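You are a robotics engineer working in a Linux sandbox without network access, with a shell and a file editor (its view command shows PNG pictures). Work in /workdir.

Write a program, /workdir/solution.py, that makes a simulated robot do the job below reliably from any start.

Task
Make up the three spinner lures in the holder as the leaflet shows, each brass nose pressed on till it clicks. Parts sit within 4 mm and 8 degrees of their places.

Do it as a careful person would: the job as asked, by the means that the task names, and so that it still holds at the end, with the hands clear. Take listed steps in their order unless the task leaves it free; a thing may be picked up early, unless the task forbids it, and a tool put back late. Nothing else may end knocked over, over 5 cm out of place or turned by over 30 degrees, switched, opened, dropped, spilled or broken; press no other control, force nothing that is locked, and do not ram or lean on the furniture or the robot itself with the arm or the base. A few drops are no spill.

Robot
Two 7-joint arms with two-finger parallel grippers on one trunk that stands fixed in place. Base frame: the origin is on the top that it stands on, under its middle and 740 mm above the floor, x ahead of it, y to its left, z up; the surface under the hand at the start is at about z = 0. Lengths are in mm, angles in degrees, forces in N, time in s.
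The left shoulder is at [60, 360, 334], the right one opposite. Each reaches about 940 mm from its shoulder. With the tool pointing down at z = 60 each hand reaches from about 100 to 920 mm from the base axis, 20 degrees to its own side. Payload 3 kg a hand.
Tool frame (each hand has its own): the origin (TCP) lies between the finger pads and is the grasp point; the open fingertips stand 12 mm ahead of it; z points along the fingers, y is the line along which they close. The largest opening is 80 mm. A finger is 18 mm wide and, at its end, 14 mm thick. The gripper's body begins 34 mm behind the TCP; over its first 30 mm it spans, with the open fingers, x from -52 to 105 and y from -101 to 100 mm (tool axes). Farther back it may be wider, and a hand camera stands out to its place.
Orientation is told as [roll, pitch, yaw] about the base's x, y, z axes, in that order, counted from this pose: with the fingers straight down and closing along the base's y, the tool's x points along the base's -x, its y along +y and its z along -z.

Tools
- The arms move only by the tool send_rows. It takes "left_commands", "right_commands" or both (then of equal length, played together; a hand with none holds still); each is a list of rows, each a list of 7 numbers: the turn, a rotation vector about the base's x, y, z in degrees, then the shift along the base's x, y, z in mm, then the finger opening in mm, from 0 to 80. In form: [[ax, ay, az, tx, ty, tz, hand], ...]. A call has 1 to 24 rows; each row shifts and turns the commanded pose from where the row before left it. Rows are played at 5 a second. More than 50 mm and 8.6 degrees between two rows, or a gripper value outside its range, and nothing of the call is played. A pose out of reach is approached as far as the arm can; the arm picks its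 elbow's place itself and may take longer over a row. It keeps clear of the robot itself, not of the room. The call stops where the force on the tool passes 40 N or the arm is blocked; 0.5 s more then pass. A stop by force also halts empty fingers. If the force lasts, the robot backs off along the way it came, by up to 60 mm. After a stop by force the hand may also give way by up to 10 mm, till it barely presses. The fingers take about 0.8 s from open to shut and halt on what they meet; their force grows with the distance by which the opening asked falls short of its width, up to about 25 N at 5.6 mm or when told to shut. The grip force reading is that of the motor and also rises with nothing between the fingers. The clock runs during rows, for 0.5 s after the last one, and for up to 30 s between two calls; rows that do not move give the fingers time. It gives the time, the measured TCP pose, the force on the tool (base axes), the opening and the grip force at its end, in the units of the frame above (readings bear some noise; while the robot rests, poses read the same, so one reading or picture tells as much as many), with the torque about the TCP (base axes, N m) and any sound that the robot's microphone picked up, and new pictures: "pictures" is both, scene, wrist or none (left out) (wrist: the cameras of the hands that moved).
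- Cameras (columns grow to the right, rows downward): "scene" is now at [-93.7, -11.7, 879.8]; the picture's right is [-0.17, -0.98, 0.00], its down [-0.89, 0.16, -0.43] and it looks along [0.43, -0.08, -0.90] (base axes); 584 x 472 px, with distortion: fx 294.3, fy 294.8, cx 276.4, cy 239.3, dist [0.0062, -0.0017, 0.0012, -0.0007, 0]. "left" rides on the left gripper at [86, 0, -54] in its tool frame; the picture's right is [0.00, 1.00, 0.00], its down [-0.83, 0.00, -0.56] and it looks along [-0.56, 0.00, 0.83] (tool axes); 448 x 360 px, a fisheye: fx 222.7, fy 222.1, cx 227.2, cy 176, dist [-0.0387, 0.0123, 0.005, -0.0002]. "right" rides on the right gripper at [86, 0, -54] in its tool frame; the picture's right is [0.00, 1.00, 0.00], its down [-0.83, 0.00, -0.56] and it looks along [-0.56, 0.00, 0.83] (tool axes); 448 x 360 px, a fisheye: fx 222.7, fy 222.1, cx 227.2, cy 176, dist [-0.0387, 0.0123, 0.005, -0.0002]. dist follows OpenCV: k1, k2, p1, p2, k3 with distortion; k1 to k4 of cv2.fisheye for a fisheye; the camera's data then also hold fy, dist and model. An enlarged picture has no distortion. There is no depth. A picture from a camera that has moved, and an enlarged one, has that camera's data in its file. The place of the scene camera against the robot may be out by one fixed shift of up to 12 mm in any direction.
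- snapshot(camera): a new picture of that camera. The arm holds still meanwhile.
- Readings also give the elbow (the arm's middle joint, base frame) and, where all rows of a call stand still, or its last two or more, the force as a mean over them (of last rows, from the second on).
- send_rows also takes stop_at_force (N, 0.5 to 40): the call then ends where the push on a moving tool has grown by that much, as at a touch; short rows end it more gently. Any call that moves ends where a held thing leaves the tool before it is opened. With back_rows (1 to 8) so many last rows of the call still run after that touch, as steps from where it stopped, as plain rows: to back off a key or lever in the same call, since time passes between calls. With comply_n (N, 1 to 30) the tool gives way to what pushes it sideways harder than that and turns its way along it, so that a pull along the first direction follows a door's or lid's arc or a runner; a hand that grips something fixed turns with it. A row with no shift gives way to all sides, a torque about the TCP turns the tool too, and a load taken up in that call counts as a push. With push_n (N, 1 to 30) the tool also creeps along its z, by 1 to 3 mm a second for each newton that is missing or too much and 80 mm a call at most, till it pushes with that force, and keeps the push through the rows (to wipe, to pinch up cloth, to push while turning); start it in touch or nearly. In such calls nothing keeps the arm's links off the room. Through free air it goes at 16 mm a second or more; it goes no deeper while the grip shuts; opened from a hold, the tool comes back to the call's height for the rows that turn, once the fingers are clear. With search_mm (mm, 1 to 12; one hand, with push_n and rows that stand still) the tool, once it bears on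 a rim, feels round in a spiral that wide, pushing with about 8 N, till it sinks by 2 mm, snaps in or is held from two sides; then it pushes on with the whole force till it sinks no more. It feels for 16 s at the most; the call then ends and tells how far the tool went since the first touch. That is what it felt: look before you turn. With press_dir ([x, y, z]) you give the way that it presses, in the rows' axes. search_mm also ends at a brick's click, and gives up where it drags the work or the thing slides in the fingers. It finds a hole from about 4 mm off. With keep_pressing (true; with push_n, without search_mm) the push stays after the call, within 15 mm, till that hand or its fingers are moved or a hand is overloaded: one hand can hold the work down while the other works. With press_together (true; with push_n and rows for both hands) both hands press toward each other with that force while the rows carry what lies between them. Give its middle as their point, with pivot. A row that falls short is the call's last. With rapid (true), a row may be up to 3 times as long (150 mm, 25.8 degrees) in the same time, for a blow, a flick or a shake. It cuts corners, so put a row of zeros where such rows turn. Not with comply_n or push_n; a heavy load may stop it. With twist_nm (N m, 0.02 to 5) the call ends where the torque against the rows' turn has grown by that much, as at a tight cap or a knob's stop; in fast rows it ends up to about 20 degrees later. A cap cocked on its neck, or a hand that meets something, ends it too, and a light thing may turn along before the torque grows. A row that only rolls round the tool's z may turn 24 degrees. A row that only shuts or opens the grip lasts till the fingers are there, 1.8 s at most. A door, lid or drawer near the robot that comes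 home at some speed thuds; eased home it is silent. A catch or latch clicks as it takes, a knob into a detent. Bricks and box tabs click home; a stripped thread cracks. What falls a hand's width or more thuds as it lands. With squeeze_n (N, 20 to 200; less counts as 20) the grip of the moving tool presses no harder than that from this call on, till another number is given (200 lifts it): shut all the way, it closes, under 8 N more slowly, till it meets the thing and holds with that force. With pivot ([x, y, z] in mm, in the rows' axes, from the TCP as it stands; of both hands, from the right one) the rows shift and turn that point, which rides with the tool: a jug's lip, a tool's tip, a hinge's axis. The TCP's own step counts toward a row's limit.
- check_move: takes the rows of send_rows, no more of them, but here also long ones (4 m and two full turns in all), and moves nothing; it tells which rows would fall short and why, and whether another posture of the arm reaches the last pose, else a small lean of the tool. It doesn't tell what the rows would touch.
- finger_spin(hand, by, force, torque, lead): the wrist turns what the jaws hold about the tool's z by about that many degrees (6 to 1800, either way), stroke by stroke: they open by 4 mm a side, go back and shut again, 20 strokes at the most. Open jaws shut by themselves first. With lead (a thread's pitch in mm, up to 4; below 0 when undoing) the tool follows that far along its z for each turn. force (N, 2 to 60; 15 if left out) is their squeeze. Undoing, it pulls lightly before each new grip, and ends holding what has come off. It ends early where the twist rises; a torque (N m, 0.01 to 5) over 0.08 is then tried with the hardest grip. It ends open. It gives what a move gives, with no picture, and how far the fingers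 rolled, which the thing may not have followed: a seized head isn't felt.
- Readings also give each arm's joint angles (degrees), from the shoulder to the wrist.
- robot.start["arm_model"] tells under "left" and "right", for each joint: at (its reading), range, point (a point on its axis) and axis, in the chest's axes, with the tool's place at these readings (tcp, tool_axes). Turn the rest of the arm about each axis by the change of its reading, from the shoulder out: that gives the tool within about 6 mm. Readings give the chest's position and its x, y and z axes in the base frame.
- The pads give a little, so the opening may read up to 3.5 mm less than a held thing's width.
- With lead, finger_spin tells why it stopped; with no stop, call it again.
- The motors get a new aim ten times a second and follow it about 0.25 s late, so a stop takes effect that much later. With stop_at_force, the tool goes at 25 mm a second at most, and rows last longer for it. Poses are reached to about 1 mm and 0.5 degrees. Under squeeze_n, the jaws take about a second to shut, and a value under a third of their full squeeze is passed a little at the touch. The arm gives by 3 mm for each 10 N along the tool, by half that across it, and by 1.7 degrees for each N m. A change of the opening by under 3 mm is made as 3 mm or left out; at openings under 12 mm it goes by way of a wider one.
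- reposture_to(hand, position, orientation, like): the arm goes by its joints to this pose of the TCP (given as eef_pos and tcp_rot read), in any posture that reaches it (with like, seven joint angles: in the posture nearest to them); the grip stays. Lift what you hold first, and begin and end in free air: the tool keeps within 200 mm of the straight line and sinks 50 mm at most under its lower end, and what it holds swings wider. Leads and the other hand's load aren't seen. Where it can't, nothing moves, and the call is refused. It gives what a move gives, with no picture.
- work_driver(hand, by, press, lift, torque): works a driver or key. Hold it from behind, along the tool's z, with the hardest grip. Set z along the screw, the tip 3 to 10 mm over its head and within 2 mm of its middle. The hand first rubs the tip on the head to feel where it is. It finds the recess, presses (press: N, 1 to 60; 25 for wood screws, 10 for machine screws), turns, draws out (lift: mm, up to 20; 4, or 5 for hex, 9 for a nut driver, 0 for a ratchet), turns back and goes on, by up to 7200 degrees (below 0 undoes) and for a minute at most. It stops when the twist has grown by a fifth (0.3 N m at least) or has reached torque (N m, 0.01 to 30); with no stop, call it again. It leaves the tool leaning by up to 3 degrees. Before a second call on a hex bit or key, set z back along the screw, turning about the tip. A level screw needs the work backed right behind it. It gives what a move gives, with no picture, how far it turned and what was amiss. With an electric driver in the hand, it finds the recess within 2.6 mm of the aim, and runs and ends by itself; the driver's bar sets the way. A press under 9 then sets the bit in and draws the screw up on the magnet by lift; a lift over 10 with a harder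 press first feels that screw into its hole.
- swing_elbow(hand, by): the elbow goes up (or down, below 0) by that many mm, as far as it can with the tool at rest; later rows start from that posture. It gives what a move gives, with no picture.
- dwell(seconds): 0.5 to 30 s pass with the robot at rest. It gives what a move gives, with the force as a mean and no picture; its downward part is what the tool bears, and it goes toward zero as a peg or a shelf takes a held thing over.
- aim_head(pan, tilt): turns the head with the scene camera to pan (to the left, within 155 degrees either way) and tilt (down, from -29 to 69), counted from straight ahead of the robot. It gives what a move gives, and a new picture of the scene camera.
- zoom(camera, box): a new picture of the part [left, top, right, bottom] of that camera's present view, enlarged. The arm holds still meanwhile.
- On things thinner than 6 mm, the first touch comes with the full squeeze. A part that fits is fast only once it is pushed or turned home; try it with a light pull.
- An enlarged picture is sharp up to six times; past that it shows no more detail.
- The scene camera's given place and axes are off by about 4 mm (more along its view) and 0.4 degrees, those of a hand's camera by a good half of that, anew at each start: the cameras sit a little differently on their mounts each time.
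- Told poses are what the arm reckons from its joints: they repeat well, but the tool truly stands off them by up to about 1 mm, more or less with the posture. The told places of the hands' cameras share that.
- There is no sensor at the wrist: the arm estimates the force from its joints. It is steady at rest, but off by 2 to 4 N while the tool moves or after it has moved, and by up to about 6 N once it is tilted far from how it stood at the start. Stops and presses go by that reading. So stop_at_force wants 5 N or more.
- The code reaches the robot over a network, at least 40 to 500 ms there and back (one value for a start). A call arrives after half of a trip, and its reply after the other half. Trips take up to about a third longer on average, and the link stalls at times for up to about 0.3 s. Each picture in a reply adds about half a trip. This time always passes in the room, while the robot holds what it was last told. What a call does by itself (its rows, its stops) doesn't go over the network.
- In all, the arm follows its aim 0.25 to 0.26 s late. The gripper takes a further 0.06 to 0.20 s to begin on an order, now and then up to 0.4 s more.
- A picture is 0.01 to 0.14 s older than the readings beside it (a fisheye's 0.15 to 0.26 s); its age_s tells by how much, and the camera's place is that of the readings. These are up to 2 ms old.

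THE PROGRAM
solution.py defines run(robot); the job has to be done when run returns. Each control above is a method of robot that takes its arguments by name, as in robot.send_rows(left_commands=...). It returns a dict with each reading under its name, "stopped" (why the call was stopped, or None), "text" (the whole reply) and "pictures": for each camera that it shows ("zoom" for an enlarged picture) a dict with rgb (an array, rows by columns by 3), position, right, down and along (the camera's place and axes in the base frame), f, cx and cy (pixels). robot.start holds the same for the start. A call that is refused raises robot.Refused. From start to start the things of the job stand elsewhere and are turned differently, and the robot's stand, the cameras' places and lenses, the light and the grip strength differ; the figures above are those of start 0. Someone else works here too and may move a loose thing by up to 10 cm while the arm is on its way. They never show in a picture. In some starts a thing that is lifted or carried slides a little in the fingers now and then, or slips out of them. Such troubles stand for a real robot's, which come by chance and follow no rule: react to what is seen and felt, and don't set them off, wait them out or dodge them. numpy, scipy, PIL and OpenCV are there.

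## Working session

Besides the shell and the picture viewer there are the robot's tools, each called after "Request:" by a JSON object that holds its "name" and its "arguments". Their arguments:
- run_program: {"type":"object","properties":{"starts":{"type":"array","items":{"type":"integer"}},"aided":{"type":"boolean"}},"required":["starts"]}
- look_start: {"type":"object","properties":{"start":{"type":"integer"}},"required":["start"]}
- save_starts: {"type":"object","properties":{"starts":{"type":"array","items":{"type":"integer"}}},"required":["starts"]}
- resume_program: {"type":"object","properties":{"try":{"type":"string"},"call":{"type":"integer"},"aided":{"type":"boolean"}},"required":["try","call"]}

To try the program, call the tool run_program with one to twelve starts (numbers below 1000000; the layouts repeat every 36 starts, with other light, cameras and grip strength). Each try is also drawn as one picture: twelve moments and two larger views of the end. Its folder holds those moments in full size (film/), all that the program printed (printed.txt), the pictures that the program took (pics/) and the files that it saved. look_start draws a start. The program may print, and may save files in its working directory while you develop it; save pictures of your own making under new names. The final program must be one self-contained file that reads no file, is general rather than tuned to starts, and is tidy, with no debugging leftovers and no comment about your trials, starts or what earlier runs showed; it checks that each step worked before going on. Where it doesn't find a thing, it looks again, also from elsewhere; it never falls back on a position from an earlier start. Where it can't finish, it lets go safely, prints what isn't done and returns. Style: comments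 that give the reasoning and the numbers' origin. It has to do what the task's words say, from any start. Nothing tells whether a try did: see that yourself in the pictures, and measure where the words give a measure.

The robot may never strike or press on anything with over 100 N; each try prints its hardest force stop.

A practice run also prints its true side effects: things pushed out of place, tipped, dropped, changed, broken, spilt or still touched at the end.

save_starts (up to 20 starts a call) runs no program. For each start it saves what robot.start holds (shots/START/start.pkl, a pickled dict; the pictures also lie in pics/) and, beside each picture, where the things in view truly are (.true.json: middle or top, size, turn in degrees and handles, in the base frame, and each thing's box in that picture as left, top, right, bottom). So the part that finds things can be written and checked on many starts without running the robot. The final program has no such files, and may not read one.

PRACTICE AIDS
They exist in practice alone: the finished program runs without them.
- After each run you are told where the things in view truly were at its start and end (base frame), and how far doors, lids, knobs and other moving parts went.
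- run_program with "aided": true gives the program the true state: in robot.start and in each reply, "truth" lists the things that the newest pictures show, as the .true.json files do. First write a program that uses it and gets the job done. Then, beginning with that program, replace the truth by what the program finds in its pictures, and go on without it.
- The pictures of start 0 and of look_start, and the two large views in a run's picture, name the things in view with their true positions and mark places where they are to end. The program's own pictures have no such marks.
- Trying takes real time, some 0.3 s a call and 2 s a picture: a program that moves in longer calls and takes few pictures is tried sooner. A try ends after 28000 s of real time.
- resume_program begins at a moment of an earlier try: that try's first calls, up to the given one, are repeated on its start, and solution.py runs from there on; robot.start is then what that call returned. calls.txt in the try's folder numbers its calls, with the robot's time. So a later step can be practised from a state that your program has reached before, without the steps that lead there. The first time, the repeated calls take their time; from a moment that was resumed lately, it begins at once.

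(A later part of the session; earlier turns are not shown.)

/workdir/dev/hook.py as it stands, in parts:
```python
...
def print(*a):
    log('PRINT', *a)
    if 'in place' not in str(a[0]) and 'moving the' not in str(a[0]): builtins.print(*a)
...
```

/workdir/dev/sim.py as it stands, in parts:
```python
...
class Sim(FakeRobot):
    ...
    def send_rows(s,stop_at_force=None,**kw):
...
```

```bash
cd /workdir && grep -h -A0 "upright brass nose" runs/037_start29*/log.txt | cut -c1-160; echo; grep -c "pressed False" runs/*/log.txt | grep -v ":0"; cat dev/hook.py | head -120
```

```text
[858 1316s]    upright brass nose share 0.77 at [388.57 261.6   82.15] tilt 1.1 yaw 44 | ('brass nose', array([ 0.54, -0.15, -0.43]), 0)
--
[941 1455s]    upright brass nose share 0.75 at [346.39 218.77  82.89] tilt 0.4 yaw 44 | ('brass nose', array([ 0.41, -0.15,  0.32]), 0)
--
[1037 1611s]    upright brass nose share 0.78 at [303.6  176.82  82.66] tilt 2.2 yaw 44 | ('brass nose', array([-0.11, -0.61,  0.07]), 0)
--
[936 1514s]    upright brass nose share 0.78 at [ 303.55 -176.39   82.42] tilt 0.5 yaw 135 | ('brass nose', array([-0.32,  0.64, -0.15]), 0)
--
[1018 1649s]    upright brass nose share 0.77 at [ 345.8  -218.87   81.95] tilt 0.6 yaw -45 | ('brass nose', array([-0.31,  0.04, -0.63]), 0)
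--
[1068 1721s]    upright brass nose share 0.80 at [ 388.54 -260.76   82.29] tilt 0.2 yaw -41 | ('brass nose', array([-0.48,  0.29, -0.28]), 0)
--
[836 1363s]    upright brass nose share 0.71 at [ 303.9  -176.64   82.42] tilt 1.0 yaw 137 | ('brass nose', array([-0.3 , -0.53, -0.16]), 0)
--
[908 1487s]    upright brass nose share 0.75 at [ 345.89 -219.16   82.23] tilt 0.5 yaw 137 | ('brass nose', array([ 0.  , -0.14, -0.34]), 0)
--
[1050 1740s]    upright brass nose share 0.78 at [ 388.52 -260.92   84.07] tilt 0.5 yaw -47 | ('brass nose', array([-0.37,  0.03,  0.49]), 0)
--
[1063 1762s]    upright brass nose share 0.78 at [ 389.25 -261.21   83.22] tilt 0.7 yaw -46 | ('brass nose', array([ 0.24, -0.39, -0.35]), 0)
--
[1045 1874s]    upright brass nose share 0.60 at [ 304.2  -176.57   82.37] tilt 2.1 yaw -45 | ('brass nose', array([-0.18,  0.76, -0.21]), 0)
--
[1107 1988s]    upright brass nose share 0.79 at [ 347.24 -220.45   82.63] tilt 0.3 yaw 139 | ('brass nose', array([ 1.3 , -0.46,  0.05]), 0)
--
[1173 2112s]    upright brass nose share 0.64 at [ 388.61 -261.03   81.72] tilt 0.7 yaw 136 | ('brass nose', array([-0.54, -0.1 , -0.85]), 0)

runs/037_start298/log.txt:1


# ======================= development hooks (not part of the final program) =======================
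import pickle, time, builtins, traceback
np.set_printoptions(precision=2, suppress=True, linewidth=200)
CAP = 1700; LOG = open('log.txt', 'w'); STATE = dict(n=0, t=0, truth={}, img=0); SAVE = []
def log(*a): LOG.write('[%d %.0fs] ' % (STATE['n'], STATE['t']) + ' '.join(map(str, a)) + '\n'); LOG.flush()
def print(*a):
    log('PRINT', *a)
    if 'in place' not in str(a[0]) and 'moving the' not in str(a[0]): builtins.print(*a)
def enc(p): return dict(png=cv2.imencode('.png', p.rgb)[1], eye=p.eye, axes=p.axes, focal=p.focal, centre=p.centre)
class Spy:
    def __init__(s, robot): s.r = robot; s.start = robot.start; s.Refused = robot.Refused
    def __getattr__(s, k):
        def f(**kw):
            if STATE['n'] > CAP: raise SystemExit('call cap')
            r = getattr(s.r, k)(**kw); STATE['n'] += 1; STATE['t'] = r.get('t', STATE['t'])
            if r.get('truth') is not None and r.get('pictures'): STATE['truth'] = r['truth']
            if r.get('stopped'): log('   stopped:', r['stopped'][:90], [(sd, r[sd + '_eef_pos'], r[sd + '_contact_force']) for sd in ('left', 'right') if sd + '_commands' in kw or kw.get('hand') == sd])
            if r.get('heard'): log('   heard:', r['heard'])
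            return r
        return f
def near_truth(fit):
    T = [t for t in STATE['truth'] or [] if fit.shape.name.split()[-1] in t['name'] and 'board' not in t['name']]
    c = fit.place + fit.axes[:, 2] * fit.shape.points[:, 2].max() / 2
    if not T: return None
    t = min(T, key=lambda t: np.linalg.norm(t['centre'] - c)); return t['name'], c - t['centre'], t['tilt']
def desc(fit):
    if fit is None: return 'None'
    return '%s %s share %.2f at %s tilt %.1f yaw %.0f | %s' % (fit.colour if fit.mismatch else '', fit.shape.name, fit.share, fit.place, fit.tilt, yaw_of(fit.axes[:, 0]), near_truth(fit))
def pdesc(p): return '%s cost %.0f room %.1f yaw %.0f tilt %.0f at %s q %s' % (p.arm.side, p.cost, p.room, yaw_of(p.axes[:, 1]) - 90, np.degrees(np.arctan2(p.axes[2, 0], -p.axes[2, 2])), p.place, np.round(p.posture))
import collections; RECENT = collections.deque(maxlen=2)
def keep(kind, fit, count, **more):
    SAVE.append(dict(kind=kind, n=STATE['n'], pics=[enc(p) for p in list(RECENT)[-count:]], truth=STATE['truth'],
                     fit=fit and (fit.shape.name, fit.place, fit.axes, fit.share), **more))
def wrap(owner, name, before=None, after=None):
    old = getattr(owner, name) if owner else globals()[name]
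    def f(*a, **k):
        t = time.process_time()
        if before: before(*a, **k)
        r = old(*a, **k)
        if after: after(r, time.process_time() - t, *a, **k)
        return r
    setattr(owner, name, f) if owner else globals().__setitem__(name, f)
wrap(Arm, 'look', after=lambda r, t, *a, **k: RECENT.append(r))
wrap(Scout, 'calibrate', after=lambda r, t, s, arm: log('calibrated', arm.side, len(r), arm.camera_error, s.bench.holder.place, '%.0fs' % t))
wrap(Scout, 'correct_head', after=lambda r, t, s: log('head', s.bench.camera_error, len(s.sightings), 'rack', s.bench.rack.place, 'boards', [b.place for b in s.bench.boards]))
wrap(Scout, 'read_marks', after=lambda r, t, s, p: log('lures', [(l.mark, l.hole) for l in s.lures]))
wrap(Scout, 'search_hiding_places', before=lambda s: log('HIDING', [x.name for x in s.missing()])); wrap(Scout, 'survey', before=lambda s: log('SURVEY')); wrap(Scout, 'sweep', before=lambda s, p: log('SWEEP', len(p)))
wrap(Scout, 'inspect', after=lambda r, t, s, place, *a, **k: (log(' inspect', s.active.side, 'nw', np.round([place @ s.bench.inward, place @ s.bench.along]), desc(r), '%.0fs' % t), keep('inspect', r, 2, place=place)))
wrap(Job, 'choose', after=lambda r, t, *a: log(' choose', r[1], r[0] and (getattr(r[0], 'opening', 'SHOVE'), pdesc(r[0].pose)), '%.0fs' % t))
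wrap(Job, 'pick', before=lambda s, part, g: log(' pick', part.shape.name, g.opening, pdesc(g.pose)), after=lambda r, t, s, *a: log('  gap', s.arm.gap, 'held', s.grip.held.place))
_held = {}
wrap(Job, 'look_in_hand', before=lambda s: _held.update(h=s.grip.held),
     after=lambda ok, t, s: (r := s.grip.held.carried(s.arm.place, s.arm.axes), log('  in hand', desc(r), 'moved', s.grip.held.middle - _held['h'].middle, 'gap', s.arm.gap, 'fitted' if s.grip.held is not _held['h'] else 'NOFIT'),
                            keep('hand', r, 1, held=(_held['h'].place, _held['h'].axes), tool=(s.arm.place, s.arm.axes), gap=s.arm.gap)))
wrap(Job, 'find_entry', after=lambda r, t, s, lure: (log('  entry', None if r is None else r - lure.hole, s.arm.side, np.round(s.arm.posture), 'tilt %.0f' % np.degrees(np.arctan2(s.arm.axes[2, 0], -s.arm.axes[2, 2]))), keep('entry', None, 2, entry=r, hole=lure.hole, stack=len(lure.parts))))
wrap(None, 'find_standing', after=lambda r, t, g, *a, **k: (log('   upright', desc(r)), keep('upright', r, 2, guess=(g[0].shape.name, g[0].place, g[0].axes))) if len(a) > 3 else log('   up share', r and round(r.share, 2)))
wrap(Job, 'let_go', before=lambda s, z: log('  let go at', s.arm.place, 'F', s.arm.force, 'gap', s.arm.gap, 'tilt %.0f' % np.degrees(np.arctan2(s.arm.axes[2, 0], -s.arm.axes[2, 2])), 'part', s.grip.held.carried(s.arm.place, s.arm.axes).place, 'tilt %.0f' % s.grip.held.carried(s.arm.place, s.arm.axes).tilt))
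wrap(Job, 'press', after=lambda r, t, s, lure: log('  pressed', lure.clicked, s.arm.place))
wrap(Job, 'shove', before=lambda s, part, d: log(' shove', desc(part), 'by', d.shift, 'stroke', d.stroke.round(1).tolist(), 'paddle' if s.grip else 'DRAG' * d.from_above, pdesc(d.pose)), after=lambda r, t, s, *a: log('  shoved to', s.scout.parts[-1].middle))
wrap(Job, 'way_to_shift', after=lambda r, t, s, part, arms, later=False: log(' shift?', part.shape.name, part.middle, 'later' * later, '%.0f' % r[0], type(r[1]).__name__, '%.0fs' % t))
_move = Arm.move
def _m(s, place, axes=None, step=30.0, touch=None, loaded=False):
    r = _move(s, place, axes, step, touch, loaded)
    if loaded: log('    loaded aim', s.aim, 'at', s.place, 'F', s.force, 'gap', s.gap)
    return r
Arm.move = _m
_run = run
def run(robot):
    try: _run(Spy(robot))
    except SystemExit: log('CAP'); builtins.print('CAP')
    except Exception: log(traceback.format_exc()); raise
    finally: pickle.dump(SAVE, open('save.pkl', 'wb')); log('cpu %.0f' % time.process_time(), 'MB', __import__('resource').getrusage(0).ru_maxrss // 1000)

_travel = Arm.travel
def _t(s, obstacles, goal, load=()):
    try: _travel(s, obstacles, goal, load)
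    except Setback as e: log('   travel:', e, np.round(s.posture), np.round(goal)); raise
Arm.travel = _t
_attempt = Job.attempt
def _a(s, *a):
    r = _attempt(s, *a)
    if r is not None and not isinstance(r, Setback): log('EXCEPTION', ''.join(traceback.format_exception(r)))
    return r
Job.attempt = _a
```

```bash
cd /workdir && sed -n 1050,1060p runs/037_start298/calls.txt | cut -c1-200; cat > solution.py <<'EOF'
def run(robot):
    r = robot.start
    print(r['left_eef_pos'], r['left_contact_force'], r['left_finger_gap'])
    for k in range(9):
        r = robot.send_rows(left_commands=[[0,0,0,0,0,-1,0],[0]*7,[0]*7])
        print(k, r['left_eef_pos'], r['left_contact_force'], r.get('heard'), r['stopped'])
    for k in range(10):
        r = robot.send_rows(left_commands=[[0,0,0,0,0,1,0],[0]*7,[0]*7])
        print(k, r['left_eef_pos'], r['left_contact_force'], r.get('heard'), r['stopped'])
    r = robot.send_rows(left_commands=[[0,0,0,0,0,20,20],[0]*6+[20],[0]*6+[20]], pictures='wrist')
    for t in r.get('truth') or []:
        if 'nose' in t['name']: print(t)
EOF
```

```text
1050 1740.1 s zoom
1051 1743.8 s reposture_to
1052 1745.4 s send_rows
1053 1746.7 s send_rows
1054 1747.9 s send_rows
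1055 1752.7 s send_rows
1056 1753.9 s send_rows
1057 1755.5 s send_rows
1058 1757.2 s send_rows
1059 1759.2 s reposture_to
1060 1760.4 s send_rows
```

Request:
{"name": "resume_program", "arguments": {"try": "037_start298", "call": 1056, "aided": true}}

```text
start 298: the program ran to its end; ended at 1769 s after 20 calls; force stops 0; side effects: none; picture: runs/038_start298/film.png
truly, at the start (base frame, mm): yellow lure body middle [457.0, -254.0, 49.0], turned -71.0 degrees; big red bead middle [636.0, -218.0, 7.0], turned 112.0 degrees; gold propeller middle [340.0, -46.0, 5.0], turned 56.0 degrees; small black bead middle [503.0, -118.0, 6.0], turned 52.0 degrees; green lure body middle [423.0, -156.0, 49.0], turned -71.0 degrees; big orange bead middle [231.0, -218.0, 7.0], turned -156.0 degrees; silver propeller middle [565.0, -186.0, 5.0], turned 120.0 degrees; small white bead middle [465.0, -470.0, 6.0], turned 81.0 degrees; blue lure body middle [440.0, -205.0, 49.0], turned -71.0 degrees; big pink bead middle [579.0, -265.0, 7.0], turned -88.0 degrees; gold propeller middle [278.0, 90.0, 5.0], turned 29.0 degrees; brass nose middle [560.0, -403.0, 19.0], turned 120.0 degrees; brass nose middle [280.0, -103.0, 7.0], turned -128.0 degrees; brass nose middle [614.0, -418.0, 19.0], turned 134.0 degrees; leaflet middle [619.0, 19.0, 133.0], turned -43.0 degrees; bead board middle [566.0, -373.0, 9.0], turned -45.0 degrees
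truly, at the end (base frame, mm): yellow lure body middle [304.0, -176.0, 51.0], turned 173.0 degrees; big red bead middle [304.0, -177.0, 53.0], turned -84.0 degrees; gold propeller middle [374.0, -126.0, 6.0], turned -156.0 degrees; small black bead middle [304.0, -176.0, 76.0], turned 159.0 degrees; green lure body middle [346.0, -219.0, 51.0], turned -87.0 degrees; big orange bead middle [346.0, -220.0, 53.0], turned 8.0 degrees; silver propeller middle [375.0, -103.0, 5.0], turned -144.0 degrees; small white bead middle [347.0, -219.0, 66.0], turned -83.0 degrees; blue lure body middle [389.0, -262.0, 51.0], turned 170.0 degrees; big pink bead middle [389.0, -261.0, 53.0], turned -161.0 degrees; gold propeller middle [304.0, -176.0, 65.0], turned -43.0 degrees; small yellow bead middle [389.0, -261.0, 66.0], turned -170.0 degrees; brass nose middle [389.0, -262.0, 96.0], turned 114.0 degrees; brass nose middle [304.0, -176.0, 96.0], turned -39.0 degrees; brass nose middle [347.0, -219.0, 97.0], turned -46.0 degrees; lure body rack middle [440.0, -205.0, 9.0], turned -71.0 degrees
[388.7, -260.4, 121.2] [1.4, 0.7, 3.3] 0.0
0 [388.7, -260.5, 121.2] [1.5, 0.8, 5.7] None None
1 [388.9, -260.8, 121.1] [1.2, 0.8, 7.1] None None
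2 [388.8, -260.1, 121.1] [1.6, 0.5, 7.9] None None
3 [389.3, -260.9, 121.0] [1.1, 1.9, 10.2] None None
4 [389.5, -260.7, 121.0] [1.1, 1.8, 11.4] None None
5 [389.5, -261.8, 121.0] [0.9, 1.7, 13.1] None None
6 [389.1, -261.7, 120.9] [1.1, 1.7, 14.4] None None
7 [389.7, -262.3, 120.9] [1.0, 2.0, 15.7] None None
8 [389.9, -262.3, 120.8] [0.8, 1.5, 16.8] None None
0 [389.7, -262.2, 121.0] [0.9, 1.6, 15.3] None None
1 [389.9, -261.4, 121.0] [1.1, 0.4, 15.0] None None
2 [389.4, -261.1, 121.1] [1.3, 0.7, 12.4] None None
3 [389.6, -261.0, 121.1] [1.3, 0.7, 10.8] None None
4 [389.1, -261.0, 121.0] [1.2, 0.4, 9.1] None None
5 [388.8, -260.3, 121.2] [1.6, -0.2, 7.6] None None
6 [388.8, -260.5, 121.2] [2.1, 0.2, 6.2] None None
7 [388.4, -260.3, 121.2] [2.4, 0.9, 5.1] None None
8 [388.4, -260.3, 121.3] [2.6, 0.6, 3.0] None None
9 [388.5, -260.5, 122.2] [1.8, 0.4, 2.0] None None
{'name': 'brass nose', 'centre': [389.0, -262.0, 96.0], 'size': [14.0, 14.0, 27.0], 'yaw': 114.0, 'tilt': 0, 'foot_top_z': [82.0, 109.0]}
{'name': 'brass nose', 'centre': [304.0, -176.0, 96.0], 'size': [14.0, 14.0, 27.0], 'yaw': -39.0, 'tilt': 0, 'foot_top_z': [82.0, 109.0]}
{'name': 'brass nose', 'centre': [347.0, -219.0, 97.0], 'size': [14.0, 14.0, 27.0], 'yaw': -46.0, 'tilt': 0, 'foot_top_z': [83.0, 110.0]}
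```

```bash
cd /workdir && for r in 037_start296 037_start297 037_start299 036_start255; do echo == $r; grep -E "loaded aim|heard|pressed|stopped: row" runs/$r/log.txt | grep -B7 "pressed" | cut -c1-150; done | head -120
```

```text
== 037_start296
[847 1305s]     loaded aim [388.59 263.22  94.15] at [388.7 264.4  98.1] F [ 0.5 -0.8  6.6] gap 12.7
[848 1306s]     loaded aim [388.59 263.22  93.15] at [389.3 264.7  97.8] F [ 0.1 -1.3  8.9] gap 12.7
[849 1307s]     loaded aim [388.59 263.22  92.15] at [389.6 265.   97.7] F [ 0.3 -1.3 10.5] gap 12.7
[850 1308s]     loaded aim [388.59 263.22  91.15] at [389.6 265.   97.7] F [ 0.4 -1.3 10.3] gap 12.7
[851 1309s]    heard: snap
[851 1309s]     loaded aim [388.59 263.22  90.15] at [389.7 265.4  96.6] F [ 1.  -1.3 11.7] gap 12.5
[852 1310s]     loaded aim [388.59 263.22  96.6 ] at [388.7 263.7  96.7] F [ 0.3 -1.9  0.6] gap 12.5
[852 1310s]   pressed True [388.7 263.7  96.7]
--
[930 1444s]     loaded aim [346.85 218.82  93.44] at [346.9 220.4  97.7] F [ 0.7 -0.9  9.1] gap 12.7
[931 1445s]     loaded aim [346.85 218.82  92.44] at [347.  220.4  97.7] F [ 0.6 -0.9 10.9] gap 12.7
[932 1446s]     loaded aim [346.85 218.82  91.44] at [347.1 220.8  97.6] F [ 0.4 -1.3 12.8] gap 12.7
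[933 1447s]     loaded aim [346.85 218.82  90.44] at [347.6 221.5  97.6] F [ 0.7 -1.4 13.7] gap 12.7
[934 1448s]    heard: snap
[934 1448s]     loaded aim [346.85 218.82  89.44] at [347.2 221.1  96.8] F [ 0.5 -1.9 13.7] gap 12.7
[935 1450s]     loaded aim [346.85 218.82  96.8 ] at [346.7 219.2  96.8] F [ 1.7 -1.5 -0.2] gap 12.5
[935 1450s]   pressed True [346.7 219.2  96.8]
[987 1539s]    heard: thud
[1027 1600s]     loaded aim [301.89 177.28  96.45] at [302.9 176.4  99.4] F [-0.2 -2.8  6.5] gap 12.1
[1028 1601s]     loaded aim [301.89 177.28  95.45] at [303.2 176.3  99.3] F [-0.2 -2.7  9.1] gap 12.1
[1029 1602s]     loaded aim [301.89 177.28  94.45] at [303.5 175.7  99.1] F [-0.7 -2.5 12.1] gap 12.1
[1030 1604s]    heard: snap
[1030 1604s]     loaded aim [301.89 177.28  93.45] at [303.5 175.9  98.1] F [-1.2 -1.8 14.1] gap 12.1
[1031 1605s]     loaded aim [301.89 177.28  98.1 ] at [302.6 177.4  98.2] F [ 1.2 -4.   0.8] gap 12.1
[1031 1605s]   pressed True [302.6 177.4  98.2]
== 037_start297
[925 1502s]     loaded aim [ 305.48 -174.91   94.44] at [ 305.4 -175.9   97.6] F [ 2.3 -1.5  5.8] gap 12.5
[926 1504s]     loaded aim [ 305.48 -174.91   93.44] at [ 306.1 -176.5   97.3] F [ 1.4 -1.7  7.8] gap 12.5
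[927 1505s]     loaded aim [ 305.48 -174.91   92.44] at [ 306.5 -176.4   97.2] F [ 0.7 -1.6  9.5] gap 12.5
[928 1506s]     loaded aim [ 305.48 -174.91   91.44] at [ 306.  -176.8   97.2] F [ 1.  -1.1 11.5] gap 12.5
[929 1507s]    heard: snap
[929 1507s]     loaded aim [ 305.48 -174.91   90.44] at [ 306.2 -176.5   96.3] F [ 0.8 -0.5 12.3] gap 12.5
[930 1508s]     loaded aim [ 305.48 -174.91   96.3 ] at [ 305.2 -175.4   96.4] F [ 1.7 -2.5 -1.7] gap 12.5
[930 1508s]   pressed True [ 305.2 -175.4   96.4]
--
[1007 1637s]     loaded aim [ 345.74 -219.16   93.15] at [ 345.4 -220.7   97.8] F [ 0.  -1.   7.1] gap 12.5
[1008 1639s]     loaded aim [ 345.74 -219.16   92.15] at [ 345.4 -220.8   97.7] F [-0.1 -1.1  8.8] gap 12.5
[1009 1640s]     loaded aim [ 345.74 -219.16   91.15] at [ 345.8 -221.4   97.5] F [ 0.1 -1.5 10. ] gap 12.5
[1010 1641s]     loaded aim [ 345.74 -219.16   90.15] at [ 345.9 -221.6   97.4] F [ 0.7 -1.6 11.2] gap 12.5
[1011 1642s]    heard: snap
[1011 1642s]     loaded aim [ 345.74 -219.16   89.15] at [ 346.2 -221.6   96.6] F [-0.5 -1.  12.6] gap 12.5
[1012 1643s]     loaded aim [ 345.74 -219.16   96.6 ] at [ 345.3 -219.7   96.7] F [ 1.4 -4.5 -0.5] gap 12.5
[1012 1643s]   pressed True [ 345.3 -219.7   96.7]
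--
[1057 1709s]     loaded aim [ 388.48 -259.68   91.3 ] at [ 388.5 -261.1   95.5] F [ 0.7 -0.9  5.4] gap 12.1
[1058 1710s]     loaded aim [ 388.48 -259.68   90.3 ] at [ 388.7 -260.8   95.4] F [ 0.5 -1.3  7. ] gap 12.1
[1059 1712s]     loaded aim [ 388.48 -259.68   89.3 ] at [ 389.2 -261.2   95.4] F [ 0.7 -1.7  8.8] gap 12.1
[1060 1713s]     loaded aim [ 388.48 -259.68   88.3 ] at [ 389.7 -261.6   95.2] F [ 0.7 -1.7 10.1] gap 12.1
[1061 1714s]    heard: snap
[1061 1714s]     loaded aim [ 388.48 -259.68   87.3 ] at [ 389.2 -261.1   94.2] F [ 0.3 -2.3 10.6] gap 12.1
[1062 1715s]     loaded aim [ 388.48 -259.68   94.2 ] at [ 388.4 -260.4   94.6] F [ 0.5 -2.9 -0.8] gap 12.1
[1062 1715s]   pressed True [ 388.4 -260.4   94.6]
== 037_start299
[1034 1859s]     loaded aim [ 304.8  -176.73   95.07] at [ 305.3 -178.    99.3] F [-0.2 -1.  11.4] gap 12.2
[1035 1860s]     loaded aim [ 304.8  -176.73   94.07] at [ 305.6 -178.1   99.2] F [-0.1 -0.7 13.5] gap 12.2
[1036 1862s]     loaded aim [ 304.8  -176.73   93.07] at [ 305.9 -178.8   99. ] F [-0.3 -0.8 15.7] gap 12.2
[1037 1863s]     loaded aim [ 304.8  -176.73   92.07] at [ 305.7 -179.    99. ] F [-0.1 -1.2 15.9] gap 12.2
[1038 1865s]    heard: snap
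[1038 1865s]     loaded aim [ 304.8  -176.73   91.07] at [ 305.5 -178.8   98.1] F [ 0.3 -0.5 15.9] gap 12.2
[1039 1866s]     loaded aim [ 304.8  -176.73   98.1 ] at [ 304.8 -177.4   98.3] F [ 0.5 -2.   3.1] gap 12.2
[1039 1866s]   pressed True [ 304.8 -177.4   98.3]
[1096 1974s]     loaded aim [ 346.35 -220.71   97.32] at [ 347.5 -220.7   99.6] F [-0.5  0.3  7.3] gap 12.2
[1097 1976s]     loaded aim [ 346.35 -220.71   96.32] at [ 347.5 -220.3   99.3] F [-0.2 -0.3 10.3] gap 12.2
[1098 1977s]     loaded aim [ 346.35 -220.71   95.32] at [ 347.6 -220.5   99.2] F [-0.2  0.1 13.2] gap 12.2
[1099 1978s]     loaded aim [ 346.35 -220.71   94.32] at [ 347.6 -220.5   99.2] F [-0.2  0.2 13.2] gap 12.2
[1100 1980s]    heard: snap
[1100 1980s]     loaded aim [ 346.35 -220.71   93.32] at [ 347.5 -220.2   98. ] F [-1.1  1.8 14.4] gap 12.2
[1101 1981s]     loaded aim [ 346.35 -220.71   98.  ] at [ 346.6 -220.8   98.3] F [0.6 1.6 1.8] gap 12.2
[1101 1981s]   pressed True [ 346.6 -220.8   98.3]
--
[1162 2098s]     loaded aim [ 389.45 -260.91   93.13] at [ 389.4 -262.4   98.6] F [ 1.8 -1.9  9.6] gap 12.6
[1163 2100s]     loaded aim [ 389.45 -260.91   92.13] at [ 389.9 -262.9   98.7] F [ 1.5 -1.5 10.6] gap 12.6
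[1164 2101s]     loaded aim [ 389.45 -260.91   91.13] at [ 390.2 -262.8   98.6] F [ 1.4 -1.7 12.2] gap 12.6
[1165 2103s]     loaded aim [ 389.45 -260.91   90.13] at [ 389.6 -263.4   98.5] F [ 1.1 -1.6 13.8] gap 12.6
[1166 2104s]    heard: snap
[1166 2104s]     loaded aim [ 389.45 -260.91   89.13] at [ 389.8 -262.8   97.4] F [ 0.6 -1.4 14.2] gap 12.6
[1167 2105s]     loaded aim [ 389.45 -260.91   97.4 ] at [ 389.3 -261.2   97.4] F [ 1.7 -3.   0.5] gap 12.6
[1167 2105s]   pressed True [ 389.3 -261.2   97.4]
== 036_start255
```

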